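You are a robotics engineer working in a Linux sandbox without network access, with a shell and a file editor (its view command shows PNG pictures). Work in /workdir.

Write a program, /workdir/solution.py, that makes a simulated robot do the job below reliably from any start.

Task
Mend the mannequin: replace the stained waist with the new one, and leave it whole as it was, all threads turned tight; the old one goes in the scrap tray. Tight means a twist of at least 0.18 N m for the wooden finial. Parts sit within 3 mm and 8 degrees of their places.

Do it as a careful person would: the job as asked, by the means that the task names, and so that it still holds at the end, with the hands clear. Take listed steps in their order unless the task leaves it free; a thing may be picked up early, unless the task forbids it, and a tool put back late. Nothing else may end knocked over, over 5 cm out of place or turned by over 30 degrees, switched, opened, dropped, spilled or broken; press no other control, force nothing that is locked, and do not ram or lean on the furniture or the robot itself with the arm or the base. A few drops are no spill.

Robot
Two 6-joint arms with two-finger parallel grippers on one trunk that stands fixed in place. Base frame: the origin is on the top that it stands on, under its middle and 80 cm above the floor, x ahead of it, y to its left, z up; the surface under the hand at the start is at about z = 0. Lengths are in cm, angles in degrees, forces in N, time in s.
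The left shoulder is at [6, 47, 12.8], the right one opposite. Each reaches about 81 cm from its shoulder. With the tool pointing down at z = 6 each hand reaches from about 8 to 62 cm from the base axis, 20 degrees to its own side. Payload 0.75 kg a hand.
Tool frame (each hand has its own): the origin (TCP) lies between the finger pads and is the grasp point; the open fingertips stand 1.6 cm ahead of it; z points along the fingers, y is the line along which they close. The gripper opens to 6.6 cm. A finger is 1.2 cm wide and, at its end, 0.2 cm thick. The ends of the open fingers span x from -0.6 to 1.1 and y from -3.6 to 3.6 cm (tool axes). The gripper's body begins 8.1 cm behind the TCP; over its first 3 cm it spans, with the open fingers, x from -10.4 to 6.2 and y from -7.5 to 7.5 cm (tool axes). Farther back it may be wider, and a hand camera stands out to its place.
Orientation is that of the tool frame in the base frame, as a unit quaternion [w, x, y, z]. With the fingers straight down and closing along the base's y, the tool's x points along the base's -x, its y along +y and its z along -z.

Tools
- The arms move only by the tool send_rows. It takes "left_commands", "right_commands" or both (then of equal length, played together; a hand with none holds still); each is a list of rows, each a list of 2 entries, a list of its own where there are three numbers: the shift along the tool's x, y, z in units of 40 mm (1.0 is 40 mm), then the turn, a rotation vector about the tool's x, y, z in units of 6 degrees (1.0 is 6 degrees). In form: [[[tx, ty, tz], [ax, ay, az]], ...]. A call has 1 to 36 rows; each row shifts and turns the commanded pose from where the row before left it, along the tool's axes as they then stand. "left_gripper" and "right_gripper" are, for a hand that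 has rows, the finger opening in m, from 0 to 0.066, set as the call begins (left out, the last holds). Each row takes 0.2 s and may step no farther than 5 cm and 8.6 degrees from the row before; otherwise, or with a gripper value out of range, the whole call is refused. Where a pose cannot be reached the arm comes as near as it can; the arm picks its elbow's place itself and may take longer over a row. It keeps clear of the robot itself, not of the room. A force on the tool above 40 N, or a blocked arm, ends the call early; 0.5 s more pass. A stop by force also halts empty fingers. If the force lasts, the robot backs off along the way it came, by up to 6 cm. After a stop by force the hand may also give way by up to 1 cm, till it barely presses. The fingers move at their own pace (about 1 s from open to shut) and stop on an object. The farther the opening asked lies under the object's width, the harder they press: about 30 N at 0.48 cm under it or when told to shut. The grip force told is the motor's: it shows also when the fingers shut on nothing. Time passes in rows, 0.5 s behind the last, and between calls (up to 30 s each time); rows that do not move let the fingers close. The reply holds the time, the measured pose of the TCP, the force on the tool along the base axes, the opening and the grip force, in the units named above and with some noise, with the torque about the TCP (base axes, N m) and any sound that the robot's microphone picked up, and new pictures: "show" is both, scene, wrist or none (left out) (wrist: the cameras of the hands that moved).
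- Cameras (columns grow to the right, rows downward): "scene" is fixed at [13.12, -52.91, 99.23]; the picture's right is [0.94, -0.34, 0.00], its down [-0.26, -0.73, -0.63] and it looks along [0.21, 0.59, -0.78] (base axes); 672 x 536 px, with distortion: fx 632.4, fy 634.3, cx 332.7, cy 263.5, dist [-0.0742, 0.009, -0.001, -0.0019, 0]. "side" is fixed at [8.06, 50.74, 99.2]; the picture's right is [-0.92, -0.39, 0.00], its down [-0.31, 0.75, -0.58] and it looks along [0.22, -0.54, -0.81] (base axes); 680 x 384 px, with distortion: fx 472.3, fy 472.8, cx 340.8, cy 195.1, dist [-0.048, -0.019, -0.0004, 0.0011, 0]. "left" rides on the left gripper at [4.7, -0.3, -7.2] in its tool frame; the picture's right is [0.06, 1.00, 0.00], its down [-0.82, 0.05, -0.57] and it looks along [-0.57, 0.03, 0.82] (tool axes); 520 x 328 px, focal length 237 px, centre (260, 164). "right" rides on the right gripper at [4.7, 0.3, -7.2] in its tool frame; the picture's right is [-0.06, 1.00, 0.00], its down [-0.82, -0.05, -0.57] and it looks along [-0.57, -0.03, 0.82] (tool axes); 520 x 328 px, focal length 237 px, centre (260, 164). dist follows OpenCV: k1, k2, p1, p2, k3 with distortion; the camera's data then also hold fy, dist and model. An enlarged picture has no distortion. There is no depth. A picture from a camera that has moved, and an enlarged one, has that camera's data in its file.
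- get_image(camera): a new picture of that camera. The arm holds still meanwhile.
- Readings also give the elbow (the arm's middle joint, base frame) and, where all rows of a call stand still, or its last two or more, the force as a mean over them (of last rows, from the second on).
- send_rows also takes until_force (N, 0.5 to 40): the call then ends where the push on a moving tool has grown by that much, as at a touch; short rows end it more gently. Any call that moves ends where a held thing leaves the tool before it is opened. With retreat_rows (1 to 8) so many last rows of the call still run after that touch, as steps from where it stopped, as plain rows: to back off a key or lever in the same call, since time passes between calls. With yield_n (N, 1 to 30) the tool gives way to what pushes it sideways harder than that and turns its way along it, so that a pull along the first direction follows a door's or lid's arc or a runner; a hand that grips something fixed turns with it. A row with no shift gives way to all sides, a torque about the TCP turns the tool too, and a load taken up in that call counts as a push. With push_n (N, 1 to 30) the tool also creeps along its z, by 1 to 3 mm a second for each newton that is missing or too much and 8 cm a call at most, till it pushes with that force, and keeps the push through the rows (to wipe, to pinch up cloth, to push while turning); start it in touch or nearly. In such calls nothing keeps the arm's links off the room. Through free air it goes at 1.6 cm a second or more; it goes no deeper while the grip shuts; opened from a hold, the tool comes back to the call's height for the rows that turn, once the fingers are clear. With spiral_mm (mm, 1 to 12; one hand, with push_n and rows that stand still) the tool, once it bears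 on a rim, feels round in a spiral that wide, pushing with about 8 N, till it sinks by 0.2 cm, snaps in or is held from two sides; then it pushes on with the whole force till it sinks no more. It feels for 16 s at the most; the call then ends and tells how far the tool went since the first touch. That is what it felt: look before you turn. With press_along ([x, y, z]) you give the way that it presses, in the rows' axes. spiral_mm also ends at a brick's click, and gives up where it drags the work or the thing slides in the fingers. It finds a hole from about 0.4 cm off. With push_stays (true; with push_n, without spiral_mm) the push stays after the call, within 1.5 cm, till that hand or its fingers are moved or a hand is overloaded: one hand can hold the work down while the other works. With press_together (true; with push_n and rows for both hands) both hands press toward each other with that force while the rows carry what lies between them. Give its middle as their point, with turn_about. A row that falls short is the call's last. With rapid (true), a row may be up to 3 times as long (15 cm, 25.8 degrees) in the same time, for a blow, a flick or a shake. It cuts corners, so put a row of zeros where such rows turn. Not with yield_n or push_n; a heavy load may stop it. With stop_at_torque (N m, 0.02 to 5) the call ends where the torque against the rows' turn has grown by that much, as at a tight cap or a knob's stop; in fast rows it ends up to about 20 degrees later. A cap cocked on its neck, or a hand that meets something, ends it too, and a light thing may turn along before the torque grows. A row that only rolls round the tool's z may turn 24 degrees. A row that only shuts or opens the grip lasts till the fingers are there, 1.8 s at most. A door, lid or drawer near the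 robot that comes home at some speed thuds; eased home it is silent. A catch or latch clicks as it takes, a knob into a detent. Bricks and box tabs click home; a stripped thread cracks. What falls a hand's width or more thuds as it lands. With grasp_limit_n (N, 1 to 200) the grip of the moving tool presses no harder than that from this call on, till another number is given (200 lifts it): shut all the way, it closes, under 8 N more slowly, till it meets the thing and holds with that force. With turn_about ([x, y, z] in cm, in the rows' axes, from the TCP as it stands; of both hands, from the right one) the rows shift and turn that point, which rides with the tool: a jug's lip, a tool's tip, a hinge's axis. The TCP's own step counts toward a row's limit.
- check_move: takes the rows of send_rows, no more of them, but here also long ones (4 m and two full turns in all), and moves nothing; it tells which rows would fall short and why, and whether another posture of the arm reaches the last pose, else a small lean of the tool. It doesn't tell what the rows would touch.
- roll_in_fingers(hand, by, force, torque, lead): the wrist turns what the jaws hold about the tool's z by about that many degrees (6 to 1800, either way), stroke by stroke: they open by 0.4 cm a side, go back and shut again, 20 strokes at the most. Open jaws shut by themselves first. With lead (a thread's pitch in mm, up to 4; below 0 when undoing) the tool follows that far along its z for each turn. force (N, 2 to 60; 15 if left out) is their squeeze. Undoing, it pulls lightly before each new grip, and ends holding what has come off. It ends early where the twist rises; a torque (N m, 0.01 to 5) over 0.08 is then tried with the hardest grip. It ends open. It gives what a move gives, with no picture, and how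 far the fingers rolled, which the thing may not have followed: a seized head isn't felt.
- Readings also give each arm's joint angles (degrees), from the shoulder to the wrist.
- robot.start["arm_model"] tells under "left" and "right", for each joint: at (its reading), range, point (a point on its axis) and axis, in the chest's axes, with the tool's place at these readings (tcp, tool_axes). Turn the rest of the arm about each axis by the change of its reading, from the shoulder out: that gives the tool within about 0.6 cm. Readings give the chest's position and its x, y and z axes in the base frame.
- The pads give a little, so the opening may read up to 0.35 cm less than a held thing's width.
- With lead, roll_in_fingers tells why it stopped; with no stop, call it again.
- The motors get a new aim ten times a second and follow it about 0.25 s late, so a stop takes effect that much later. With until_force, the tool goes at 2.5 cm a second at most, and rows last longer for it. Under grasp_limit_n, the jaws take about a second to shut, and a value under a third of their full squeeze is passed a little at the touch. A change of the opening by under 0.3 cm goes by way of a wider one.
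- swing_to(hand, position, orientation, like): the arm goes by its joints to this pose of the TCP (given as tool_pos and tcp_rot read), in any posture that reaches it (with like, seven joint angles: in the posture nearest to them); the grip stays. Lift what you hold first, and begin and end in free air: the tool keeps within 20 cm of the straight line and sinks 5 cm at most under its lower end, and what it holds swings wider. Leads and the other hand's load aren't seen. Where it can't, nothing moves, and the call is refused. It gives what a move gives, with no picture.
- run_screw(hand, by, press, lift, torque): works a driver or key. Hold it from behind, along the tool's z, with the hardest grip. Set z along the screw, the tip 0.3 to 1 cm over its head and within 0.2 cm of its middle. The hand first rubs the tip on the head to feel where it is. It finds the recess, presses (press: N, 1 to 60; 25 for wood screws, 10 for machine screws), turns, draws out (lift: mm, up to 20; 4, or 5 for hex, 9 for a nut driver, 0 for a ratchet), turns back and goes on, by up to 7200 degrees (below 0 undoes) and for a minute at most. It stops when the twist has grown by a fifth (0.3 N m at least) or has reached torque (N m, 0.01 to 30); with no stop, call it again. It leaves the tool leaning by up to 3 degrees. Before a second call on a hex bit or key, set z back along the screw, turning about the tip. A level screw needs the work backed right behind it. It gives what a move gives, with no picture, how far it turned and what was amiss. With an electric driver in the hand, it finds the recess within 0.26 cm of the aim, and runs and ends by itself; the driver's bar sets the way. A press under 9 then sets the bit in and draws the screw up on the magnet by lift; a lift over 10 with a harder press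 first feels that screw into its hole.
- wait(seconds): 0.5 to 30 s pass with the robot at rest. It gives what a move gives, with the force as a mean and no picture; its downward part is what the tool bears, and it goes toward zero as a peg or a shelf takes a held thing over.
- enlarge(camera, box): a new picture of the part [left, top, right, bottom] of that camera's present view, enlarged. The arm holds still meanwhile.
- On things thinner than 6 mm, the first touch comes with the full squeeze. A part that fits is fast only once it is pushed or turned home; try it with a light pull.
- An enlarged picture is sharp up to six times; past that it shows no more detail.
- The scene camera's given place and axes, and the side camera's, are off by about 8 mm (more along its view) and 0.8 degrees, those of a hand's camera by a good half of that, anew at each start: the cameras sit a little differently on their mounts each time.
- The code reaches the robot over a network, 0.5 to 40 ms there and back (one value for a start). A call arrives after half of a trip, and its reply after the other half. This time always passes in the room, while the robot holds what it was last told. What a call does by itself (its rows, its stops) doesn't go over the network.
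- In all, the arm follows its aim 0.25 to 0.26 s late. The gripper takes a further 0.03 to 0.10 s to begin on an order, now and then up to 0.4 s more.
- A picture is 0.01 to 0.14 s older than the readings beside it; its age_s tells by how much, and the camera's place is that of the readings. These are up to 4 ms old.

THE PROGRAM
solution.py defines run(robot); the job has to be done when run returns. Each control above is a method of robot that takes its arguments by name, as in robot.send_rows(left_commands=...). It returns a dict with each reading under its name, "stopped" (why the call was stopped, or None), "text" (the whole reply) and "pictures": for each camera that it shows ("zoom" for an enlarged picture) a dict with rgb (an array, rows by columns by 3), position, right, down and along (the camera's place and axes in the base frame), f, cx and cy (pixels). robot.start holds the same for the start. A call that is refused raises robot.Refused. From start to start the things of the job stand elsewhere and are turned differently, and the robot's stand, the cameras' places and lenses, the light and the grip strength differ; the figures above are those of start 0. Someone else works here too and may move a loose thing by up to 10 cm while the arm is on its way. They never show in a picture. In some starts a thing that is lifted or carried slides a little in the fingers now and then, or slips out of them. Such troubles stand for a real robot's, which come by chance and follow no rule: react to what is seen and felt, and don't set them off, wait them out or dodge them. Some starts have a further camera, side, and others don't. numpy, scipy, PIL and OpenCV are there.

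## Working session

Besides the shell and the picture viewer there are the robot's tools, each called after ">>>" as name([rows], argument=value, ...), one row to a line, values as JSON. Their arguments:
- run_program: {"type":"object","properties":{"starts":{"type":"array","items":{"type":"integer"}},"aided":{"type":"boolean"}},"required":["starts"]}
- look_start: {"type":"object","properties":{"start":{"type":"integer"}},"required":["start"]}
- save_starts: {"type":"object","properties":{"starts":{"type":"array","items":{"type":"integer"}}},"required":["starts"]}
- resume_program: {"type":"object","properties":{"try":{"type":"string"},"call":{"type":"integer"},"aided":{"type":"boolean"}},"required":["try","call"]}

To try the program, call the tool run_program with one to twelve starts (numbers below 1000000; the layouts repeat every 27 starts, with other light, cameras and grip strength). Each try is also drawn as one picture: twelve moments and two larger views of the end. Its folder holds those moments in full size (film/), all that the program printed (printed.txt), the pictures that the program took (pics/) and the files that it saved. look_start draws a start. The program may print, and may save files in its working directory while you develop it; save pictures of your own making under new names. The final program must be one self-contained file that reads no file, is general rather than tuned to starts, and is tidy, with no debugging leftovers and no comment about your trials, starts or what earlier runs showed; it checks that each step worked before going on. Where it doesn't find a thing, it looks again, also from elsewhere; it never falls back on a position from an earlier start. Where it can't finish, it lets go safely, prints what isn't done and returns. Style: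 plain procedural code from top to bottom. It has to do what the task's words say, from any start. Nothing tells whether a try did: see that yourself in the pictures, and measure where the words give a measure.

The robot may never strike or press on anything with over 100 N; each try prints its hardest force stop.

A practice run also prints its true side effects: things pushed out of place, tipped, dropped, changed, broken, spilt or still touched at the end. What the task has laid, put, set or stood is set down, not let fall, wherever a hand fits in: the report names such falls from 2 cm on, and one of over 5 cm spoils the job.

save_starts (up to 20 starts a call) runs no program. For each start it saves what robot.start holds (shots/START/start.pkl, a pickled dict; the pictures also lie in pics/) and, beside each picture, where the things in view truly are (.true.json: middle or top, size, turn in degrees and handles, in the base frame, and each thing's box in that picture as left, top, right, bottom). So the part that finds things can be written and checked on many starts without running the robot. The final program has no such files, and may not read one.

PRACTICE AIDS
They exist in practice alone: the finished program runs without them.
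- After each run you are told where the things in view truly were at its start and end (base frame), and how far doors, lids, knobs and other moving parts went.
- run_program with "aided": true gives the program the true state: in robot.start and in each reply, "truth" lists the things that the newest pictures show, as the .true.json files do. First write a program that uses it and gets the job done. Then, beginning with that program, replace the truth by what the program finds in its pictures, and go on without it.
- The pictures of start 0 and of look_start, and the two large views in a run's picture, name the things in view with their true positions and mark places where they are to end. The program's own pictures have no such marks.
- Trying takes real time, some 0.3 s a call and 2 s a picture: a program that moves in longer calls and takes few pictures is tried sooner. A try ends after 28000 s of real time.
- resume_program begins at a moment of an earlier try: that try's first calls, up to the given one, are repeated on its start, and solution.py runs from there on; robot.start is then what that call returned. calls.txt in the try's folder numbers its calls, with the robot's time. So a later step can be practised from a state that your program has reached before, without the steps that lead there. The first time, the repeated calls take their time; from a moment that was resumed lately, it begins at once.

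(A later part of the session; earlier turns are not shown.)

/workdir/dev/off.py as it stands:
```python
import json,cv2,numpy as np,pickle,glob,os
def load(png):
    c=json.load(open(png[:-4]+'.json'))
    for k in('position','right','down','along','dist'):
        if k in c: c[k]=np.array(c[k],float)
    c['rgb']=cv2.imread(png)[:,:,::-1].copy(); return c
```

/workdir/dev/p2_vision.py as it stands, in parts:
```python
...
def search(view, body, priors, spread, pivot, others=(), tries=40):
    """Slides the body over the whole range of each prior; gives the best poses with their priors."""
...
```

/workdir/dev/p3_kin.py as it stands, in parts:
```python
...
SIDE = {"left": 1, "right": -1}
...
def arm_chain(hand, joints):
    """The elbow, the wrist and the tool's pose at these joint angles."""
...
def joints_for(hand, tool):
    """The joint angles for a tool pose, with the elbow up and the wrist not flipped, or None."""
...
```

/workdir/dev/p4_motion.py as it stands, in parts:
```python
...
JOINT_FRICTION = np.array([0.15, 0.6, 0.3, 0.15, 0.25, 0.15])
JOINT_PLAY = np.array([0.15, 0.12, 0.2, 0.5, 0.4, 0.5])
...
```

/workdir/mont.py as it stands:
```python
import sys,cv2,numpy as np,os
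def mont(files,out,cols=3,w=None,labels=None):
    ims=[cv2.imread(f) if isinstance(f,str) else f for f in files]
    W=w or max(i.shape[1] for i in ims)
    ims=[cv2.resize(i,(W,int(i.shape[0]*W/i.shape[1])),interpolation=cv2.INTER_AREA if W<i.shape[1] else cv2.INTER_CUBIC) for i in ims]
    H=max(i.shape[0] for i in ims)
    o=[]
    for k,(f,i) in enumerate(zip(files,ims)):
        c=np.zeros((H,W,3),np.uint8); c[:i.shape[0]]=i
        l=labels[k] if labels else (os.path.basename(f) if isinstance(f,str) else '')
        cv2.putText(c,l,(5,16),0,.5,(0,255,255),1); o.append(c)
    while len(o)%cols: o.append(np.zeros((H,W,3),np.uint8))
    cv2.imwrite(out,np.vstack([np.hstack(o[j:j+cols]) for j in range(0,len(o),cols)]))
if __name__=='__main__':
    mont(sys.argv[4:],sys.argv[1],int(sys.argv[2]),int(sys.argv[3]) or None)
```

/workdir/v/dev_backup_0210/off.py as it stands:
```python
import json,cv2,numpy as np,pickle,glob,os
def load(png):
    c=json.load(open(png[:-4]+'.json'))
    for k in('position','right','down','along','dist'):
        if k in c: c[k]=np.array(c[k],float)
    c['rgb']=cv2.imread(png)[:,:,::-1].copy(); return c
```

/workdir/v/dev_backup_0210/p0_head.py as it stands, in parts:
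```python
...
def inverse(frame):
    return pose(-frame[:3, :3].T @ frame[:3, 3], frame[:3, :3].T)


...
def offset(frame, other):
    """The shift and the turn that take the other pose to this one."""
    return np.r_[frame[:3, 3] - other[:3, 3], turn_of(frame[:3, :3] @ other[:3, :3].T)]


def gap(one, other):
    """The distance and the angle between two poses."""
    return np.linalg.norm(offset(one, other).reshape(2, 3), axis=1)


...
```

```bash
cd /workdir; cat > dev/j5.py <<'EOF'
exec(open('/workdir/dev/vis.py').read())
J=pickle.load(open('runs/025_start136/jl.pkl','rb'))
h='right'; T=None
for e in J:
    if e['hand']==h and 380<=e['call']<=700:
        a0=arm_chain(h,e['a0'])[2]; a1=arm_chain(h,e['cmd'][-1])[2]
        if T is None: T=a0
        T=T@inverse(a0)@a1
        if e['call']<392 or 'travel' in e['by']: print(e['call'],e['by'][-2:], 'mine',(e['cmd'][-1]-e['j1']).round(1),'H0',(joints_for(h,T)-e['j1']).round(1),e['stopped'], gap(a1,arm_chain(h,e['j1'])[2]))
EOF
python3 dev/j5.py
```

```text
380 ['glide', 'follow'] mine [-1.8 -0.7  0.3  1.6 -1.1 -0.5] H0 [-1.8 -0.7  0.3  1.6 -1.1 -0.5] None [1.68 3.54]
381 ['glide', 'follow'] mine [-1.9  0.4  0.1  1.1 -1.2 -0.1] H0 [-1.9  0.4  0.1  1.1 -1.2 -0.1] None [1.74 3.37]
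382 ['glide', 'follow'] mine [-1.9  0.9 -0.1  0.9 -1.4 -0.3] H0 [-1.9  0.9 -0.1  0.9 -1.4 -0.3] None [1.93 3.28]
383 ['g', 'lower'] mine [-1.9  0.3 -0.4  0.4 -1.1  0.7] H0 [-1.9  0.3 -0.4  0.4 -1.1  0.7] None [1.85 3.28]
384 ['draw_back', 'set_grip'] mine [-1.9  0.3 -0.4  0.4 -1.2  0.7] H0 [-1.9  0.3 -0.4  0.5 -1.2  0.7] out of reach [1.86 3.41]
385 ['glide', 'follow'] mine [ 0.6 -3.4  1.7  1.1 -2.5  0.9] H0 [-1.2 -3.2  1.6  1.6 -3.7  1.6] None [1.44 3.  ]
386 ['draw_back', 'set_grip'] mine [ 0.7 -3.4  1.8  1.3 -2.6  1.2] H0 [-1.1 -3.2  1.6  1.8 -3.9  1.9] out of reach [1.43 3.15]
387 ['glide', 'follow'] mine [ 2.  -1.9  3.3  0.9 -2.3 -1.2] H0 [ 1.2 -5.6  5.2  2.3 -6.5  1.4] None [1.8  0.78]
389 ['travel', 'follow'] mine [ 0.2 -3.1  5.2 -1.1 -2.8  0.5] H0 [-5.  -9.8 12.6  0.1 -4.4  1.1] None [1.45 1.28]
454 ['travel', 'follow'] mine [ 1.3 -2.4  4.3  3.4 -2.7 -3.8] H0 [-1.  -7.5  8.9  5.6 -5.3 -3. ] None [1.66 1.46]
467 ['travel', 'follow'] mine [ 3.6 -2.1  3.1 -0.5 -2.8  1.6] H0 [ 5.2 -4.5  3.2 -2.3 -7.6  8. ] None [2.12 0.52]
469 ['travel', 'follow'] mine [ 1.9 -2.1  4.5 -0.5 -3.1 -0.4] H0 [ 0.  -5.4  6.4 -1.2 -6.   2.7] None [1.8  0.37]
471 ['travel', 'follow'] mine [ 2.8 -2.3  3.5 -0.2 -3.1  0.5] H0 [ 2.3 -3.9  3.1 -2.3 -6.2  5.5] None [2.07 0.88]
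497 ['travel', 'follow'] mine [ 0.3 -2.9  5.1 -1.  -2.9  0.6] H0 [-4.9 -9.5 12.4  0.1 -4.5  1.3] None [1.37 1.26]
553 ['travel', 'follow'] mine [ 3.8 -0.1  2.  -1.  -0.6  4.3] H0 [ 5.1 -0.1  0.  -2.   3.  11.3] None [1.9  0.62]
566 ['travel', 'follow'] mine [ 2.3  0.3  1.1 -0.2 -0.4  2.3] H0 [ 0.6  4.  -6.7 -2.1  3.9  4.7] None [2.04 0.42]
568 ['travel', 'follow'] mine [ 2.9 -1.   2.4 -0.3 -0.7  3. ] H0 [ 4.   0.1 -0.4 -2.8  2.   9.3] None [1.79 0.51]
570 ['travel', 'follow'] mine [ 2.4 -0.4  2.2 -0.4 -1.1  2.7] H0 [ 1.3  1.4 -2.4 -2.4  2.   6.6] None [1.92 0.14]
587 ['travel', 'follow'] mine [ 0.1 -2.8  5.8 -0.6 -3.2  0.1] H0 [-5.  -9.4 13.1  0.5 -4.9  0.9] None [1.71 0.71]
590 ['travel', 'follow'] mine [ 2.8 -2.2  3.3 -0.8 -2.   2.3] H0 [ 3.  -1.5  0.3 -3.8 -0.6  7.7] None [1.8  1.06]Traceback (most recent call last):
  File "/workdir/dev/j5.py", line 9, in <module>
    if e['call']<392 or 'travel' in e['by']: print(e['call'],e['by'][-2:], 'mine',(e['cmd'][-1]-e['j1']).round(1),'H0',(joints_for(h,T)-e['j1']).round(1),e['stopped'], gap(a1,arm_chain(h,e['j1'])[2]))
                                                                                                                        ~~~~~~~~~~~~~~~^~~~~~~~
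TypeError: unsupported operand type(s) for -: 'NoneType' and 'float'
```

```bash
cd /workdir; cat > dev/j6.py <<'EOF'
import re,glob,sys
import numpy as np
for f in sorted(glob.glob('runs/0[12][0-9]_start*/log.txt')):
    if not any(f.startswith('runs/'+r) for r in sys.argv[1:]): continue
    L=open(f).read().split('\n'); out=[]; F=None; back=None
    for i,l in enumerate(L):
        m=re.search(r'glide lower .* F \[(.*?)\]',l)
        if m: F=np.array(m.group(1).split(),float); back=None
        m=re.search(r'glide draw_back z\S+ \[(.*?)\]',l)
        if m and back is None: back=np.linalg.norm(np.array(m.group(1).split(),float))
        m=re.search(r"measure_height \w+ (new waist|bust|shoulder|neck) -> .*\] y(\S+) t.*stand.*\] y(\S+) t",l)
        if m and F is not None: out.append('%s %+3.0f F%4.1f b%.1f'%(m.group(1)[:4],(float(m.group(2))-float(m.group(3))+180)%360-180,np.hypot(*F[:2]),back or 0))
    print(f[5:18],' | '.join(out))
EOF
python3 dev/j6.py 019 024 025
```

```text
019_start113/ new   +0 F 2.3 b0.7 | bust  +0 F 3.4 b0.7 | shou  +1 F 2.5 b0.4 | neck  +0 F 2.8 b0.4
019_start115/ new   +0 F10.8 b0.4 | bust  +0 F 2.0 b0.4 | shou  +0 F 2.6 b0.4 | neck  +0 F 7.1 b0.7
019_start119/ new   +0 F 6.1 b0.7 | bust  +0 F 3.2 b0.3 | shou  -2 F 5.2 b0.8 | neck  -1 F11.5 b1.0
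019_start121/ new   +1 F 0.8 b0.7 | bust  -2 F 4.1 b1.2 | shou  +0 F 1.0 b0.8 | neck  +0 F 2.1 b0.2
019_start122/ new   +5 F 4.9 b1.6 | bust  +5 F 1.5 b0.8 | shou  +0 F 8.9 b0.8 | neck  +0 F 2.1 b0.4
019_start123/ new   +5 F11.4 b0.6 | bust  +1 F 8.2 b0.7 | shou  +0 F 2.0 b0.1 | neck  +1 F 0.8 b0.4
019_start124/ new  -180 F 3.7 b0.9 | new   +0 F 6.0 b1.3 | bust  -4 F10.5 b1.1 | shou  +0 F 7.6 b0.4 | neck  +0 F 7.1 b0.2
019_start125/ 
019_start126/ new   +5 F 2.3 b1.1 | bust  +2 F 6.9 b0.7 | shou  +1 F 0.8 b0.3 | neck  +1 F 6.5 b0.4
019_start127/ new   -4 F 7.7 b1.5 | bust  +1 F 2.7 b0.4 | shou  +1 F10.5 b0.3 | neck  +1 F 4.9 b0.5
019_start128/ new   +0 F 2.4 b0.5 | bust  -1 F 4.1 b0.2 | shou  +0 F 2.5 b0.7 | neck  +0 F 3.3 b0.7
019_start129/ new   +4 F 3.4 b0.8 | bust  +2 F 9.0 b0.5 | shou  +0 F 2.9 b0.3 | neck  -1 F 6.0 b1.1
024_start135/ new   +0 F 8.1 b0.2 | bust  +0 F 1.4 b0.2 | shou  +0 F 4.2 b0.8 | neck  +0 F 3.1 b0.2
024_start136/ new   +1 F22.7 b0.9 | bust  +4 F 6.0 b1.2 | shou  -4 F 6.0 b0.7 | neck  -1 F10.2 b1.3
024_start137/ new   +4 F 5.2 b0.8 | bust  +1 F 2.9 b0.6 | shou  +0 F 2.6 b0.4 | neck  +0 F 2.2 b0.3
024_start138/ new   +5 F 8.8 b1.1 | bust  +5 F 2.2 b0.8 | shou  +1 F 3.4 b0.3 | neck  +1 F 1.6 b0.6
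024_start139/ new   +0 F 7.4 b0.4 | bust  +4 F 1.9 b0.9 | shou  +0 F 3.9 b0.8 | neck  -1 F 1.0 b0.3
024_start140/ new   +4 F 2.5 b0.9 | bust  +4 F 6.3 b0.6 | shou  +0 F 4.3 b0.2 | neck  +0 F 3.4 b0.3
024_start141/ new   +0 F 1.6 b0.3 | bust  -4 F 2.5 b1.1 | shou  +0 F 1.5 b0.5 | neck  +1 F 4.4 b0.8
024_start142/ new   +0 F10.4 b0.2 | bust  +0 F 3.2 b0.4 | shou  +0 F 5.0 b0.4 | neck  +0 F 5.1 b0.6
024_start143/ new   +0 F 8.9 b0.4 | bust  +4 F 6.9 b0.7 | shou  +0 F 3.3 b0.4 | neck  +1 F14.5 b0.5
024_start144/ new   +0 F 4.7 b0.2 | bust  +0 F 6.5 b0.1 | shou  +0 F12.4 b0.7 | neck  +0 F 2.5 b0.3
024_start145/ new   +3 F 0.9 b1.5 | bust  +4 F 3.1 b1.2 | shou  +0 F 1.7 b0.3 | neck  +0 F 5.2 b0.2
024_start146/ new   +3 F 5.3 b0.7 | bust  +1 F 3.4 b0.6 | shou  +0 F 1.9 b0.6 | neck  -2 F 2.6 b0.3
025_start136/ new   +4 F15.3 b1.9 | bust  +0 F 6.4 b0.4 | shou  +0 F 4.5 b0.5 | neck  +0 F 4.8 b0.5
025_start140/ new   +4 F 5.7 b1.0 | bust  +2 F 3.0 b0.6 | shou  +1 F 4.0 b0.5 | neck  +1 F 5.1 b0.4
025_start142/ new   +0 F 4.3 b0.2 | bust  +0 F 4.7 b0.3 | shou  +0 F 5.2 b0.6 | neck  +0 F14.0 b0.7
```

```bash
cd /workdir; cat dev/p1_shapes.py dev/p6_look.py
```

```text
# ---------------------------------------------------------------- the things' shapes

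EDGE, CREASE, SEAM, TAPE = range(4)
SEAMS = [(-90, TAPE)] + [(angle, SEAM) for angle in (0, 180, -127.5, -52.5, 52.5, 127.5)]
FINGERTIP = 1.6
COLOURS = {
    "cloth": [(-1.6, 1), (0.14, 0.37), (0.03, 0.17)],
    "stained": [(-2.0, 1), (0.24, 0.65), (0.05, 0.26)],
    "wood": [(-2.4, -0.5), (0.25, 1.1), (0.17, 0.66)],
    "red": [(-2.0, 0.3), (0.55, 2), (0.66, 2)],
    "black": [(-4, -0.85), (-0.2, 0.3), (-0.15, 0.2)],
    "bare": [(-0.8, 0.5), (-0.13, 0.12), (-0.08, 0.07)],
}


def corners(half_x, half_y, z):
    return np.array([(half_x, half_y, z), (-half_x, half_y, z), (-half_x, -half_y, z), (half_x, -half_y, z)])


def rectangle(half_x, half_y, z, normal):
    points = corners(half_x, half_y, z)
    return [(points[i - 1], points[i], normal, normal) for i in range(4)]


def bar(*levels):
    """The edges of a bar through rectangles (half sizes and height), each with the normals of its two faces."""
    rims = [corners(*level) for level in levels]
    faces = [[unit(np.cross(low[i] - low[i - 1], high[i] - low[i])) for i in range(4)]
             for low, high in zip(rims, rims[1:])]
    faces = [[-UP] * 4] + faces + [[UP] * 4]
    edges = [(rim[i - 1], rim[i], below[i], above[i])
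             for rim, below, above in zip(rims, faces, faces[1:]) for i in range(4)]
    return edges + [(low[i - 1], high[i - 1], face[i], face[i - 1])
                    for low, high, face in zip(rims, rims[1:], faces[1:]) for i in range(4)]


def ringed(rings, colour):
    """A shape from its rings: height, half length, half depth, offset toward the back.

    Its blocks (middle and half sizes, with round ends) enclose it."""
    rings = np.array(rings, float)
    blocks = [(0, (low[3] + high[3]) / 2, (low[0] + high[0]) / 2, *np.maximum(low, high)[1:3], (high[0] - low[0]) / 2)
              for low, high in zip(rings, rings[1:])]
    shape = {"rings": rings, "blocks": blocks, "size": (*rings[:, 1:3].max(0), rings[-1, 0])}
    return {**shape, "colour": colour} if colour else shape


def section(rings, colour="cloth"):
    bore = rectangle(0.74, 0.49, 0, -UP) + rectangle(0.74, 0.49, rings[-1][0], UP)
    return {**ringed(rings, colour), "seams": SEAMS, "edges": bore}


def turned(profile, colour):
    return ringed([(z, radius, radius, 0) for z, radius in profile], colour)


def open_box(half_x, half_y, height, colour):
    walls = [(side * half_x, 0, height / 2, 0.2, half_y, height / 2) for side in (1, -1)]
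    walls += [(0, side * half_y, height / 2, half_x, 0.2, height / 2) for side in (1, -1)]
    return {"edges": bar((half_x - 0.15, half_y - 0.15, 0.1), (half_x - 0.05, half_y - 0.05, height)),
            "colour": colour, "blocks": walls, "size": (half_x, half_y, height)}


def post_above(low):
    """The shapes that show of the stand's post above a height: the bar with its taper, and the stud."""
    stud = turned([(24.8, 0.28), (25.88, 0.28), (POST_TOP, 0.2)], None)
    post = {"edges": bar((0.7, 0.45, low), (0.7, 0.45, 24.05), (0.3, 0.3, 24.8))[4:] if low < 24 else [],
            "blocks": [(0, 0, 12.4, 0.8, 0.6, 12.4)]}
    return [post, stud]


def fingers(opening):
    """The outline of the fingertips in the tool's frame."""
    edges = []
    for side in (1, -1):
        tips = np.array([(1.36, 1.23, -0.73), (0.92, 0.02, 1.6), (-0.06, -0.01, 1.51), (-1.3, 0.35, -1.95)])
        tips[:, 1] = side * (tips[:, 1] + opening / 2)
        edges += [(tips[i], tips[i + 1], UP, -UP) for i in range(3)]
    return {"edges": edges}


WAIST = [(0, 3.83, 2.72, 0), (1.55, 3.28, 2.38, 0), (2.56, 3.3, 2.38, 0), (4, 3.58, 2.47, 0)]
SHAPES = {
    "base": turned([(0, 7.18), (0.82, 7.17), (1, 6.2), (1.3, 4.6), (1.8, 2)], "black"),
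    "hip": section([(0, 4.63, 3.11, 0), (2.28, 4.87, 3.37, 0), (4.31, 4.52, 3.08, 0), (6, 3.83, 2.72, 0)]),
    "stained waist": section(WAIST, "stained"),
    "new waist": section(WAIST),
    "bust": section([(0, 3.6, 2.47, 0), (1.5, 4.02, 2.66, -0.13), (2.62, 4.25, 2.95, -0.36), (5, 4.57, 2.46, 0)]),
    "shoulder": section([(0, 4.56, 2.47, 0), (1.6, 5.27, 2.04, 0), (2.8, 1.81, 1.6, 0)]),
    "neck": section([(0, 1.81, 1.6, 0), (0.88, 1.5, 1.48, 0), (2.2, 1.45, 1.45, 0)]),
    "finial": turned([(0, 1.45), (1.33, 1.45), (1.74, 1.31), (2.2, 0.55), (2.48, 0.56), (2.76, 0.74),
                      (3.15, 0.6), (3.4, 0.13)], "wood"),
    "tray": open_box(7.5, 6, 3, "red"),
}
SEAT = {"hip": 4.8, "stained waist": 10.8, "new waist": 10.8, "bust": 14.8, "shoulder": 19.8, "neck": 22.6,
        "finial": 24.8}
POST_TOP = 26.0


# ---------------------------------------------------------------- looking

CAMERAS = {}  # for each fixed camera, the correction to its given pose
POOR, FAIR, GOOD = 0.3, 0.42, 0.55  # shares of a thing's lines that a picture shows
LOOSE = ["tray", "stained waist", "new waist", "bust", "shoulder", "neck", "finial"]
TILTS = {"stand": [0], "tray": [0], "finial": [0, 88, 113], "shoulder": [0, 108, -108, 180]}  # the ways to rest


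def middle_of(name):
    return (14 if name == "stand" else SHAPES[name]["size"][2] / 2) * UP


def in_hand(hand):
    """The fingers and what they hold, as solids that may hide other things."""
    arm, tool = ARMS[hand], tool_of(hand)
    held = [(SHAPES[arm["held"][0]], tool @ arm["held"][1])] if arm["held"] else []
    return [({"opening": arm["opening"]}, tool)] + held


def take_view(robot, camera):
    view = view_of(note(robot.get_image(camera=camera))["pictures"][camera])
    if camera in ARMS:
        view["frame"], view["white"] = tool_of(camera) @ ARMS[camera]["mount"], ARMS[camera]["white"]
    else:
        view["frame"] = CAMERAS[camera] @ view["frame"]
        view["white"] = table_white(view)
    return view


def enlarged(robot, camera, view, point, radius):
    """A closer picture of what lies round a point of the camera's view."""
    middle, half = project(view, point), max(45, radius * pixels_per_cm(view, point))
    box = np.clip([middle - half, middle + half], 0, view["size"])
    picture = robot.enlarge(camera=camera, box=[int(value) for value in box.ravel()])["pictures"]["zoom"]
    return {**view_of(picture), "white": view["white"], "frame": view["frame"]}


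def calibrate(robot, hand):
    """Finds how the hand's camera sits on its mount, from where it shows the fingers against the table."""
    arm, side = ARMS[hand], SIDE[hand]
    for place, bearing in (([24, 38 * side, 33], -25), ([30, 40 * side, 35], -40), ([22, 38 * side, 18], -15)):
        travel(robot, hand, tool_pose(place, bearing * side, 0))
        view = {**take_view(robot, hand), "frame": arm["mount"]}
        frame, score, _ = locate([view], [(fingers(arm["opening"]), np.eye(4))], [np.eye(4)],
                                 [0.6, 0.6, 0.6, 0.3, 0.3, 0.3], (0, 0, 0), tries=60, rivals=5)
        if score > 0.78:
            arm["mount"] = inverse(frame) @ arm["mount"]
            return
    raise Setback("the " + hand + " camera does not show its fingers")


def likely_places(view, name):
    """The places on the table where the view shows a patch of a thing's colour and size, the best first."""
    known = np.zeros(view["size"][::-1], np.uint8)
    for shape, frame in solids(name):
        if "rings" in shape:
            pixels = project(view, carry(frame, skin(shape) * [1.1, 1.1, 1])).round().astype(np.int32)
            cv2.fillConvexPoly(known, cv2.convexHull(pixels), 1)
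    circle = np.array([turn([0, 0, angle])[:, 0] for angle in range(0, 360, 15)])
    far_side = np.outer(circle @ (TABLE.mean(0) - view["frame"][:3, 3]) > 0, UP)
    worth = []
    for shape, place in body_of(name):
        if "colour" in shape:
            length, depth, height = shape["size"]
            height = height / 2 if name == "finial" else height
            colours = colour_map(view, shape["colour"]) * (1 - known)
            worth.append(0)
            for radius, weight in ((0.4 * depth, 0.3), (0.85 * depth, 0.7), (length + 0.6, -0.7)):
                pixels = project(view, TABLE[:, None] + carry(place, radius * circle + height * far_side))
                worth[-1] += weight * (sample(colours, pixels) * in_picture(view, pixels)).mean(1)
    worth, places = cv2.GaussianBlur(np.mean(worth, 0).reshape(TABLE_GRID), (0, 0), 0.8).ravel(), []
    while worth.max() > 0.15 and len(places) < 4:
        places.append(TABLE[np.argmax(worth)])
        worth[np.linalg.norm(TABLE - places[-1], axis=1) < length + 3] = 0
    return places


def faced_by_tape(view, name, frame):
    """The pose with its front where the black tape is; None unless the view shows the tape or the plain back."""
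    frame = frame @ FLIP if carry(inverse(frame), view["frame"][:3, 3])[1] > 0 else frame
    points, directions, kinds, _ = body_lines(view, body_of(name), frame, solids(name), 0.15)
    tape = kinds == TAPE
    if tape.sum() < 8:
        return None
    pixels, tangents = line_pixels(view, frame, points[tape], directions[tape])
    scale = pixels_per_cm(view, carry(frame, middle_of(name)))
    offsets, normals, strength = line_evidence(view, pixels, tangents, kinds[tape], scale, int(0.3 * scale) + 2)
    if np.median(strength.max(1)) > 0.7:
        return frame
    cloth = sample(colour_map(view, "cloth"), pixels[:, None] + offsets[:, None] * normals[:, None])
    return frame @ FLIP if np.median(cloth, 0).min() > 0.5 else None


def find_front(robot, name):
    """Looks at a broad side of a thing with a hand's camera, to tell its front from its back."""
    frame, middle = THINGS[name], carry(THINGS[name], middle_of(name))
    tools = [tool_pose(middle, yaw_of(frame) + side + aside, lean) @ pose([5, 0, -14])
             for aside in (0, 35, -35) for lean in (35, 15) for side in (90, -90)]
    for _ in range(3):
        try:
            hand, tool = best_pose(SIDE, tools)
            tools = [other for other in tools if other is not tool]
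            make_room_for(robot, hand)
            travel(robot, hand, tool)
        except Setback:
            continue
        view = take_view(robot, hand)
        seen, score, _ = locate([view], body_of(name), [frame], [1.2, 1.2, 1, 3, 3, 5], middle_of(name),
                                solids(name) + in_hand(hand))
        faced = faced_by_tape(view, name, seen) if score > POOR else None
        if faced is not None:
            THINGS[name] = frame if faced[:3, 0] @ frame[:3, 0] > 0 else frame @ FLIP
            return
    forget(name)
    raise Setback("the front of the " + name + " cannot be told from its back")


def spot(robot, camera, name):
    """Searches a camera's view for a thing, standing or lying; gives a score, its pose and the view."""
    view, best = take_view(robot, camera), (0, None, None)
    radius, play = {"stand": (18, 1.2), "tray": (14, 2)}.get(name, (8.5, 1))
    for place in likely_places(view, name):
        close = enlarged(robot, camera, view, place + middle_of(name), radius)
        for tilt in TILTS.get(name, [0, 94, -94, 180]):
            yaws = [0] if name == "finial" and not tilt else range(0, 180 if name == "tray" else 360, 15)
            priors = [upright(*place, yaw) @ (tipped(name, tilt) if tilt else np.eye(4)) for yaw in yaws]
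            loll = 1 if tilt % 180 == 0 else 6
            frame, score, _ = locate([close], body_of(name), priors, [play, play, 0.6, loll, loll, 6], middle_of(name),
                                     solids(name), tries=4, rivals=4)
            best = max(best, (score - (0.06 if tilt else 0), frame, close), key=lambda entry: entry[0])
        if best[0] > GOOD:
            break
    return best


def find(robot, name):
    """Searches the table for a thing: with the fixed cameras, then from above with the hands' cameras."""
    overviews = [(hand, [tool_pose([x, y * side, 35], bearing * side, lean) for lean in (0, 8, 16, 24)])
                 for x, y, bearing in ((17, 27, -25), (33, 32, -85)) for hand, side in SIDE.items()]
    best = (0, None, None)
    for camera, tools in [(camera, []) for camera in CAMERAS] + overviews:
        if best[0] > (FAIR if tools else GOOD):
            break
        make_room_for(robot, camera)
        try:
            if tools:
                travel(robot, camera, best_pose([camera], tools)[1])
        except Setback:
            continue
        best = max(best, spot(robot, camera, name), key=lambda entry: entry[0])
    score, frame, close = best
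    if score < 0.36:
        raise Setback("the " + name + " is nowhere to be seen")
    if not has_fallen(frame):
        faced = frame if name in ("tray", "finial", "stained waist") else faced_by_tape(close, name, frame)
        frame = levelled(frame if faced is None else faced, middle_of(name))
    lowest = carry(frame, skin(SHAPES[name]))[:, 2].min() if name in SEAT else frame[2, 3]
    sight = carry(frame, middle_of(name)) - close["frame"][:3, 3]
    THINGS[name] = shifted(frame, sight * (np.clip(lowest, 0, 1 if name in SEAT else 0) - lowest) / sight[2])
    if not has_fallen(frame) and faced is None:
        find_front(robot, name)


def register_cameras(robot):
    """Corrects the fixed cameras' poses so that they all show the stand in the same place."""
    for camera in CAMERAS:
        stand = THINGS["stand"]
        close = enlarged(robot, camera, take_view(robot, camera), carry(stand, middle_of("stand")), 18)
        seen, score, _ = locate([close], body_of("stand"), [stand], [1.5, 1.5, 1.5, 0.6, 0.6, 1], middle_of("stand"))
        if score > POOR:
            CAMERAS[camera] = stand @ inverse(seen) @ CAMERAS[camera]


def bare_table(robot):
    """For each place on the table, how far round it the fixed cameras show nothing but the bare top."""
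    make_room_for(robot, None)
    bare = np.zeros(len(TABLE), bool)
    for camera in CAMERAS:
        view = take_view(robot, camera)
        pixels, eye = project(view, TABLE[None]), view["frame"][:3, 3]
        shown = in_picture(view, pixels[0])
        for hand, arm in ARMS.items():
            points, radii = arm_balls(hand, arm["joints"])
            shown &= np.all(np.linalg.norm(np.cross(unit(TABLE - eye)[:, None], points - eye), axis=-1) > radii + 1, 1)
        bare |= shown & (sample(cv2.medianBlur(colour_map(view, "bare"), 5), pixels)[0] > 0.4)
    grid = np.pad(bare.reshape(TABLE_GRID), 1).astype(np.uint8)
    return cv2.distanceTransform(grid, cv2.DIST_L2, 5)[1:-1, 1:-1].ravel()


def look_at_stand(robot, hand, without=None):
    """Corrects the arm's error from where its camera shows the mannequin, but for one part; gives the view."""
    arm, stand, view, tool = ARMS[hand], THINGS["stand"], take_view(robot, hand), tool_of(hand)
    slopes = np.stack([offset(tool_of(hand, 0.01 * axis), tool) / 0.01 for axis in np.eye(9)], 1)
    doubt = arm["doubt"] + np.diag(ERROR_DRIFT ** 2)
    expected = slopes @ doubt @ slopes.T
    spread = np.sqrt(np.diag(expected)) + np.repeat([0.2, 0.6], 3)
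    body = body_of("stand", without)
    others = solids("stand") + in_hand(hand) + ([(SHAPES[without], frame_of(without))] if without else [])
    seen, score, noise = locate([view], body, [stand], spread, carry(inverse(stand), tool[:3, 3]), others)
    if POOR < score < 0.5 and spread[:3].max() < 1:
        elsewhere, better, _ = locate([view], body, [stand], [2.5, 2.5, 0.3, 1, 1, 8], middle_of("stand"), others,
                                      tries=80)
        if better > score + 0.04 and gap(elsewhere, seen)[0] > 1:
            raise Setback("the mannequin has been moved")
    if score <= POOR:
        raise Setback("the mannequin is not where it was")
    gain = doubt @ slopes.T @ np.linalg.inv(expected + noise + np.diag(np.repeat([0.03, 0.2], 3) ** 2))
    arm["error"] = arm["error"] + gain @ offset(stand @ inverse(seen) @ tool, tool)
    arm["doubt"] = doubt - gain @ slopes @ doubt
    view["frame"] = stand @ inverse(seen) @ view["frame"]
    return view


def measure_height(robot, hand, name):
    """Measures how high a part sits on the post; gives its height above its seat."""
    view = look_at_stand(robot, hand, name)
    seen, score, _ = locate([view], body_of(name), [frame_of(name)], [0.06, 0.06, 0.4, 0.7, 0.7, 2], middle_of(name),
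                            solids(name) + in_hand(hand))
    if score < FAIR:
        forget(name)
        raise Setback("the " + name + " is not where it was on the post")
    STACK[name] = seen[2, 3] - THINGS["stand"][2, 3]
    return STACK[name] - SEAT[name]


def look_at(robot, hand, name, spread=0.8):
    """Brings the hand's knowledge of a thing's pose up to date."""
    if name in STACK:
        look_at_stand(robot, hand)
        return
    view = take_view(robot, hand)
    seen, score, _ = locate([view], body_of(name), [THINGS[name]], np.array([1, 1, 0.8, 2, 2, 6]) * spread,
                            middle_of(name), solids(name) + in_hand(hand))
    if score < FAIR or abs(tilt_of(seen) - tilt_of(THINGS[name])) > 8:
        forget(name)
        raise Setback("the " + name + " is not where it was")
    THINGS[name] = seen if has_fallen(seen) else levelled(seen, middle_of(name))


def look_in_hand(robot, hand):
    """Measures how the held part sits between the fingers, where it may have slid or swung; tells whether it shows."""
    arm = ARMS[hand]
    name, place = arm["held"]
    if arm["opening"] < 1:
        raise Setback("the " + name + " is not in the hand")
    view, pivot = {**take_view(robot, hand), "frame": arm["mount"]}, carry(inverse(place), PAD)
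    others = [({"opening": arm["opening"]}, np.eye(4))]
    best = locate([view], body_of(name), [place], [0.3, 0.1, 0.3, 1.5, 4, 1.5], pivot, others)
    if best[1] < GOOD:
        swung = [stepped(place, np.array([0, 0, 0, 0, angle, 0]), PAD) for angle in range(-45, 46, 15)]
        wide = locate([view], body_of(name), swung, [0.8, 0.15, 0.8, 2, 6, 2], pivot, others, tries=12, rivals=5)
        best = max(best, wide, key=lambda fit: fit[1])
    if best[1] >= FAIR:
        arm["held"] = name, best[0]
    return best[1] >= FAIR


def acquaint(robot, hand):
    """Lets the arm learn its error by looking at the mannequin from two sides, first from afar."""
    arm, place = ARMS[hand], THINGS["stand"][:3, 3]
    arm["doubt"], looks = np.diag(ERROR_SPREAD ** 2), 0
    make_room_for(robot, hand)
    for side, asides in ((1, (35, 50, 20)), (-1, (35, 50, 20)), (1, (0, 15, -15)), (-1, (65, 50, 80))):
        bearings = heading(place - shoulder_of(hand)) + side * np.array(asides)
        distance, height, leans = (10, 22, (32, 45, 20)) if looks else (15, 27, (20, 10, 32))
        tools = [tool_pose(place + turn([0, 0, bearing]) @ [-distance, 0, height], bearing, lean)
                 for lean in leans for bearing in bearings]
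        try:
            travel(robot, hand, best_pose([hand], tools)[1])
            look_at_stand(robot, hand)
            looks += 1
        except Setback:
            continue
        if looks == 2:
            return
    raise Setback("the " + hand + " camera does not show the mannequin")


def find_stand(robot):
    """Finds the stand, and brings the cameras and the arms into agreement about its place."""
    before = THINGS.get("stand")
    find(robot, "stand")
    if before is None:
        register_cameras(robot)
    elif np.all(gap(THINGS["stand"], before) < [1, 4]):
        THINGS["stand"] = before
    for hand in SIDE:
        acquaint(robot, hand)


def find_on_post(robot, name):
    """Looks whether a part is on the post, above the others."""
    top = max(height + SHAPES[part]["size"][2] for part, height in STACK.items())
    if name not in SEAT or abs(top - SEAT[name]) > 1:
        return False
    priors = [shifted(THINGS["stand"], height * UP) for height in np.arange(SEAT[name], POST_TOP, 0.8)]
    for camera in CAMERAS:
        close = enlarged(robot, camera, take_view(robot, camera), carry(THINGS["stand"], 20 * UP), 13)
        seen, score, _ = locate([close], body_of(name), priors, [0.2, 0.2, 0.3, 1, 1, 2], middle_of(name), solids(),
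                                tries=4)
        if score > FAIR and np.linalg.norm(seen[:2, 3] - THINGS["stand"][:2, 3]) < 0.8:
            STACK[name] = seen[2, 3] - THINGS["stand"][2, 3]
            return True
    return False


def sits_backward(robot, name):
    """Whether the fixed cameras agree that a section on the post has its front to the back."""
    verdicts = []
    for camera in CAMERAS:
        close = enlarged(robot, camera, take_view(robot, camera), carry(frame_of(name), middle_of(name)), 8.5)
        seen, score, _ = locate([close], body_of("stand"), [THINGS["stand"]], [0.4, 0.4, 0.4, 0.6, 0.6, 1],
                                middle_of("stand"))
        faced = faced_by_tape(close, name, seen @ pose(STACK[name] * UP)) if score > POOR else None
        verdicts += [] if faced is None else [faced[:3, 0] @ seen[:3, 0] < 0]
    return bool(verdicts) and all(verdicts)


def take_stock(robot):
    """Searches for all that is missing from its place; gives the map of the bare table."""
    bare = bare_table(robot)
    for name in LOOSE:
        if name in THINGS and bare[np.argmin(np.linalg.norm(TABLE - THINGS[name][:3, 3], axis=1))] > 1.1:
            forget(name)
    for name in LOOSE:
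        if name not in THINGS and name not in STACK and not find_on_post(robot, name):
            find(robot, name)
    return bare
```

```bash
cd /workdir; cat dev/j2.py; python3 dev/j2.py 2>&1 | tail -30; cat dev/h6.py; cat dev/mock.py
```

```text
exec(open('/workdir/dev/vis.py').read())
def levers(hand,q):
    """potential's gradient for masses at elbow, wrist, tool"""
    def hs(q):
        e,w,T=arm_chain(hand,q); return np.array([e[2],w[2],T[2,3]])
    return np.array([(hs(q+.01*a)-hs(q))/np.radians(.01) for a in np.eye(6)])
for s in (136,140,142):
  J=pickle.load(open(f'runs/025_start{s}/jl.pkl','rb'))
  for hand in SIDE:
    D=[]
    for e in J:
        by=[x for x in e['by'] if x not in('g','glide','follow')][-1]
        if e['hand']!=hand or e['path'] is None or e['stopped'] or 'stroke' in e['by'][-4:] and by=='sweep' and 'take_hold' not in e['by'] or 'put_on_post' in e['by'] and 'thread_on' not in e['by']: continue
        ang=np.array([e['j0']]+list(e['path'])); last=ang[-1]-ang[-2]; moved=e['j1']-(ang[max(0,len(ang)-4)] if len(ang)>4 else e['j0'])
        ok=(np.abs(moved)>.25)&(np.sign(moved)==np.sign(last))
        D.append((levers(hand,e['j1']),e['cmd'][-1]-e['j1'],np.sign(last),ok,last,e['held'] is not None))
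    Lv,d,sg,ok,last,held=map(np.array,zip(*D))
    print(s,hand,len(D))
    for j in range(6):
        t=(Lv[:,j]@[0.3,0.4,0.3])/30
        if j>=3: t=Lv[:,j,2]/20
        m=ok[:,j]; X=np.c_[np.ones(len(t)),t,sg[:,j],sg[:,j]*np.abs(t),last[:,j]][m]; y=d[m,j]
        if j in(0,5): X=X[:,[0,2,4]]
        w=np.ones(len(y))
        for _ in range(8):
            c=np.linalg.lstsq(X*w[:,None],y*w,rcond=None)[0]; r=y-X@c; w=1/np.sqrt(1+(r/.2)**2)
        print('   j%d n%3d'%(j+1,m.sum()),c,'res p50,p90 %.2f %.2f'%tuple(np.percentile(abs(r),[50,90])),'t %.2f..%.2f'%(t.min(),t.max()))
   j5 n197 [-0.3   1.   -0.08  1.47  0.05] res p50,p90 0.39 2.55 t -0.33..0.40
   j6 n180 [-0.11  0.1   0.03] res p50,p90 0.39 2.91 t -0.00..0.00
140 left 261
   j1 n123 [ 0.11  0.17 -0.04] res p50,p90 0.09 0.29 t -0.00..0.00
   j2 n205 [ 0.33  1.1   0.31  0.42 -0.08] res p50,p90 0.18 0.51 t -1.52..-0.40
   j3 n229 [-0.17 -0.31  0.22  0.25 -0.21] res p50,p90 0.30 1.17 t -0.84..-0.38
   j4 n187 [-0.64  0.74 -0.    0.21  0.03] res p50,p90 0.17 0.54 t -0.53..0.65
   j5 n238 [-0.24  0.16  0.12  0.22 -0.11] res p50,p90 0.27 0.69 t -0.59..0.64
   j6 n198 [0.1  0.16 0.04] res p50,p90 0.22 0.62 t -0.00..0.00
140 right 136
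   j1 n 41 [-0.08  0.12 -0.01] res p50,p90 0.11 0.28 t -0.00..0.00
   j2 n 88 [0.43 1.04 0.34 0.32 0.03] res p50,p90 0.09 0.24 t -1.45..-0.40
   j3 n114 [0.41 0.63 0.15 0.28 0.05] res p50,p90 0.19 0.52 t -0.82..-0.42
   j4 n 99 [0.4  0.87 0.03 0.06 0.1 ] res p50,p90 0.20 0.49 t -0.70..0.76
   j5 n118 [-0.11  0.38  0.18 -0.5   0.15] res p50,p90 0.17 0.42 t -0.46..0.53
   j6 n114 [-0.28  0.08  0.06] res p50,p90 0.17 0.51 t -0.00..0.00
142 left 208
   j1 n107 [ 0.12  0.18 -0.02] res p50,p90 0.09 0.32 t -0.00..0.00
   j2 n160 [ 0.33  1.06  0.71  0.07 -0.13] res p50,p90 0.20 0.61 t -1.57..-0.39
   j3 n177 [ 1.96  2.48 -2.06  3.34 -0.11] res p50,p90 0.26 1.03 t -0.82..-0.41
   j4 n156 [-0.59  0.53 -0.    0.17  0.04] res p50,p90 0.15 0.46 t -0.60..0.60
   j5 n187 [-0.27  0.14  0.11  0.32 -0.1 ] res p50,p90 0.22 0.65 t -0.50..0.73
   j6 n153 [0.15 0.22 0.05] res p50,p90 0.15 0.50 t -0.00..0.00
142 right 150
   j1 n 55 [-0.03  0.19 -0.05] res p50,p90 0.13 0.25 t -0.00..0.00
   j2 n 97 [ 0.04  0.66 -0.06  0.62  0.03] res p50,p90 0.10 0.27 t -1.51..-0.40
   j3 n117 [ 0.29  0.42  0.37 -0.11  0.03] res p50,p90 0.16 0.46 t -0.83..-0.45
   j4 n113 [-0.02  1.86  0.09 -0.15  0.06] res p50,p90 0.17 0.43 t -0.35..0.75
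   j5 n121 [-0.11  0.31  0.18  0.03 -0.01] res p50,p90 0.15 0.43 t -0.47..0.68
   j6 n129 [-0.34  0.03  0.08] res p50,p90 0.24 0.50 t -0.00..0.00
import re,glob,numpy as np
for d in sorted(glob.glob('runs/024_start*')+glob.glob('runs/019_start*')):
    Z=[];R=[]
    for l in open(d+'/log.txt'):
        m=re.search(r'glide lower z\S+ \[(.*?)\]',l)
        if m: Z.append([float(x) for x in m[1].split()])
        m=re.search(r'sweep .* rise (\S+)',l)
        if m: R.append(float(m[1]))
    if Z: Z=np.abs(Z); print(d,len(Z),'z p50,p90,max',np.percentile(Z[:,2],[50,90,100]).round(2),'xy',np.percentile(np.hypot(Z[:,0],Z[:,1]),[50,90,100]).round(2),'rise',np.round([min(R),np.std(R),max(R)],2))
# kinematic dry run of the planner over the layouts
import sys; sys.path.insert(0,'/workdir/dev')
__file__='/workdir/dev/vis.py'; exec(open(__file__).read())
import time,traceback
exec(compile(open('/workdir/dev/p7_job.py').read(),'p7','exec'))
N=[0]; O=[]
def follow(robot,hand,path,learn=True,**kw):
    if any(j is None for j in path): return 'out of reach'
    if min(map(leeway,path))<-6: print('   LIMIT',hand,min(path,key=leeway))
    ARMS[hand]['joints']=path[-1]; N[0]+=len(path)+6
    if 'stop_at_torque' in kw: return 'torque'
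def set_grip(*a,**k): pass
_forget=forget
def forget(n):
    if n!='tray': _forget(n)
def grasp(robot,hand,name,force): return inverse(tool_of(hand)) @ frame_of(name)
def sits_backward(*a): return False
def look_at(*a): pass
def look_in_hand(*a): return True
def look_at_stand(*a): pass
def comes_off(robot,hand,b): take_hold(robot,hand,b,4); return True
def measure_height(robot,hand,name):
    if sys._getframe(1).f_code.co_name=='unscrew': STACK[name]=25.4
    if sys._getframe(1).f_code.co_name=='screw_on': STACK[name]=24.8
    return STACK[name]-SEAT[name]
def lower(robot,hand,goal,heights,limit=0):
    if not len(heights): return .3,False
    h=max(0,heights[-1]); glide(robot,hand,holding(hand,shifted(goal,h*UP))); return h,h==0
_plan_leg=plan_leg
def plan_leg(name,goals,bare):
    t=time.time(); (hand,lean,grip),goal=r=_plan_leg(name,goals,bare); e0=usable([(hand,lean,grip)],frame_of(name),obstacles(name))[0][0]; e1=usable([(hand,lean,grip)],goal,obstacles(name))[0][0]
    O.append('%s:%s%d(%d,%d)'%(name[:3],hand[0],round(np.degrees(np.arccos(-grip[2,2]))),e0,e1)+('' if over_post(goal) else '@%d,%d'%tuple(goal[:2,3]))+('[%.0fs]'%(time.time()-t) if time.time()-t>3 else '')); return r
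_travel=travel
def travel(robot,hand,goal):
    t=time.time(); _travel(robot,hand,goal)
    if time.time()-t>2: O.append('{%.0fs}'%(time.time()-t))
def one(i,seed=0):
    global bare_table,take_stock
    s,T=shot(i); g=np.random.default_rng(i+100*seed); THINGS.clear(); STACK.clear(); STACK.update({n:z for n,z in SEAT.items() if n!='new waist'}); O.clear()
    for h in SIDE: ARMS[h]={'joints':joints_for(h,pose(s[h+'_tool_pos'],q2R(s[h+'_tcp_rot']))),'error':np.r_[g.normal(size=6)*[1,1,1,2,1.5,2],0,0,0],'held':None,'barred':[],'opening':5}
    for h in SIDE: travel(None,h,tool_pose([24,38*SIDE[h],33],-25*SIDE[h],0))
    make_room_for(None,None)
    for n,tn in(('stand','mannequin stand'),('tray','scrap tray'),('new waist','waist')):
        c=T[tn]['centre']; THINGS[n]=upright(c[0],c[1],c[2]-2 if n=='new waist' else 0,T[tn]['yaw'])
    b=T.get('spare part board',{'centre':[36,-15]})['centre']
    def bare_table(robot):
        make_room_for(None,None)
        bare=~((abs(TABLE[:,0]-b[0])<6.5)&(abs(TABLE[:,1]-b[1])<7.5))&(distances(TABLE+.5*UP,obstacles())>1)&(TABLE[:,1]>-33)
        bare&=distances(TABLE+.5*UP,(inverse(THINGS['tray'])[None],np.array([[7.5,6,2]])))>0
        v=view_of(s['pictures']['scene'])
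        if seed: bare&=~hidden(TABLE,v['frame'][:3,3],solids())&in_picture(v,project(v,TABLE))
        return cv2.distanceTransform(np.pad(bare.reshape(TABLE_GRID),1).astype(np.uint8),cv2.DIST_L2,5)[1:-1,1:-1].ravel()
    take_stock=bare_table
    def shove(name):
        for _ in range(100):
            a=g.uniform(0,6.3); F=shifted(THINGS[name],g.uniform(4,10)*np.array([np.cos(a),np.sin(a),0]))@upright(0,0,0,g.uniform(-30,30))
            if distances(F[None,:3,3]+UP*.5,obstacles(name))[0]>SHAPES[name]['size'][0]+.5 and 14<F[0,3]<52: THINGS[name]=F; return
    t=time.time()
    try:
        for h in SIDE: acquaint(None,h)
        for n in('finial','neck','shoulder','bust'): take_off(None,n)
        O.append('fin@%d,%d'%tuple(THINGS['finial'][:2,3]))
        scrap(None,'stained waist')
        for n in('new waist','bust','shoulder','neck','finial'):
            if seed and g.random()<(.7 if n=='new waist' else .2): shove(n); O.append('*')
            put_on(None,n)
        make_room_for(None,None)
    except Setback as e: O.append('FAILED '+str(e)+' '+str([f.name for f in traceback.extract_tb(e.__traceback__)][1:]))
    print(i,N[0],'%.0fs'%(time.time()-t),*O,flush=True); N[0]=0
if __name__=='__main__':
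    for i in range(int(sys.argv[1]),int(sys.argv[2])): one(i,int(sys.argv[3]) if len(sys.argv)>3 else 0)
```

```bash
cd /workdir; cat > dev/j7.py <<'EOF'
exec(open('/workdir/dev/vis.py').read())
from scipy.optimize import least_squares
S=[]
for s in (136,140,142):
  J=pickle.load(open(f'runs/025_start{s}/jl.pkl','rb'))
  for hand in SIDE:
    D=[]
    for e in J:
        if e['hand']!=hand or e['path'] is None: continue
        if e['stopped'] or (s==136 and hand=='right' and e['call']>370): break
        by=[x for x in e['by'] if x not in('g','glide','follow')][-1]
        free=not('stroke' in e['by'][-4:] and by=='sweep' and 'take_hold' not in e['by'] or 'put_on_post' in e['by'] and 'thread_on' not in e['by'] or by in('lift','comes_off') or by=='lower' and abs(e['force'][2])>6)
        ang=np.array([e['j0']]+list(e['path'])); steps=np.diff(ang,axis=0); tr=np.abs(ang[-1]-ang[max(len(steps)-3,0)])
        D.append((e['j1'],e['cmd'][-1]-e['j1'],np.sign(steps[-1]),tr,free,by,e['held'] is not None))
    S.append((hand,D))
def load(q): return 0.2+np.sin(np.radians(q[1]))+.7*np.sin(np.radians(q[1]+q[2]))
def errs(p,show=False):
    E=[];B=[]
    for hand,D in S:
        sag=None
        for q,d,sg,tr,free,by,held in D:
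            f=np.array(p[:6]).copy(); f[1]+=p[12]*load(q); m=f*sg*np.clip(tr/np.array(p[6:12]),0,1); m[1]-=p[13]*load(q)
            if sag is None: sag=d-m
            r=d-m-sag; sag=sag+(p[14] if len(p)>14 else .7)*r
            if free: E.append(np.r_[r,offset(arm_chain(hand,q+r)[2],arm_chain(hand,q)[2])[:3]]); B.append(by)
    E=np.array(E);B=np.array(B)
    if show:
        print(len(E),'p50',np.percentile(abs(E),50,0),'\n    p90',np.percentile(abs(E),90,0))
        for b in('lower','travel','settle','approach','draw_back','sweep'): print('    ',b,(B==b).sum(),np.percentile(abs(E[B==b][:,6:]),[50,90],0).ravel())
    return E
old=list(JOINT_FRICTION)+list(JOINT_PLAY)+[0,0]
errs(old,1)
new=list(old); new[1]=.3; new[12]=.38; new[13]=1.05
errs(new,1)
r=least_squares(lambda p:errs(p)[:,:6].ravel(),new+[.7],loss='soft_l1',f_scale=.2,bounds=(0.001,3),max_nfev=25)
print(r.x); errs(r.x,1)
EOF
python3 dev/j7.py
```

```text
815 p50 [0.07 0.12 0.18 0.17 0.2  0.22 0.05 0.05 0.09] 
    p90 [0.21 0.48 0.66 0.6  0.56 0.65 0.16 0.15 0.31]
     lower 385 [0.03 0.03 0.08 0.09 0.08 0.19]
     travel 152 [0.11 0.11 0.21 0.32 0.31 0.51]
     settle 47 [0.04 0.05 0.07 0.13 0.14 0.16]
     approach 64 [0.06 0.07 0.08 0.14 0.14 0.24]
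     draw_back 58 [0.07 0.07 0.2  0.22 0.16 0.92]
     sweep 91 [0.07 0.05 0.08 0.15 0.11 0.21]
815 p50 [0.07 0.12 0.18 0.17 0.2  0.22 0.05 0.05 0.09] 
    p90 [0.21 0.4  0.66 0.6  0.56 0.65 0.16 0.14 0.31]
     lower 385 [0.03 0.03 0.08 0.09 0.08 0.21]
     travel 152 [0.12 0.11 0.15 0.3  0.3  0.48]
     settle 47 [0.04 0.06 0.06 0.13 0.12 0.18]
     approach 64 [0.05 0.07 0.09 0.14 0.13 0.25]
     draw_back 58 [0.07 0.06 0.21 0.21 0.15 0.57]
     sweep 91 [0.08 0.05 0.07 0.15 0.11 0.19]
[0.15 0.36 0.34 0.24 0.18 0.34 0.08 0.12 0.25 0.48 0.33 1.29 0.34 0.93 0.24]
815 p50 [0.08 0.12 0.18 0.17 0.18 0.19 0.07 0.05 0.1 ] 
    p90 [0.25 0.36 0.6  0.55 0.5  0.52 0.19 0.15 0.3 ]
     lower 385 [0.06 0.04 0.09 0.15 0.11 0.21]
     travel 152 [0.11 0.1  0.18 0.31 0.29 0.42]
     settle 47 [0.06 0.07 0.1  0.15 0.13 0.2 ]
     approach 64 [0.06 0.05 0.14 0.14 0.17 0.36]
     draw_back 58 [0.07 0.05 0.14 0.2  0.14 0.3 ]
     sweep 91 [0.06 0.04 0.05 0.15 0.1  0.17]
```

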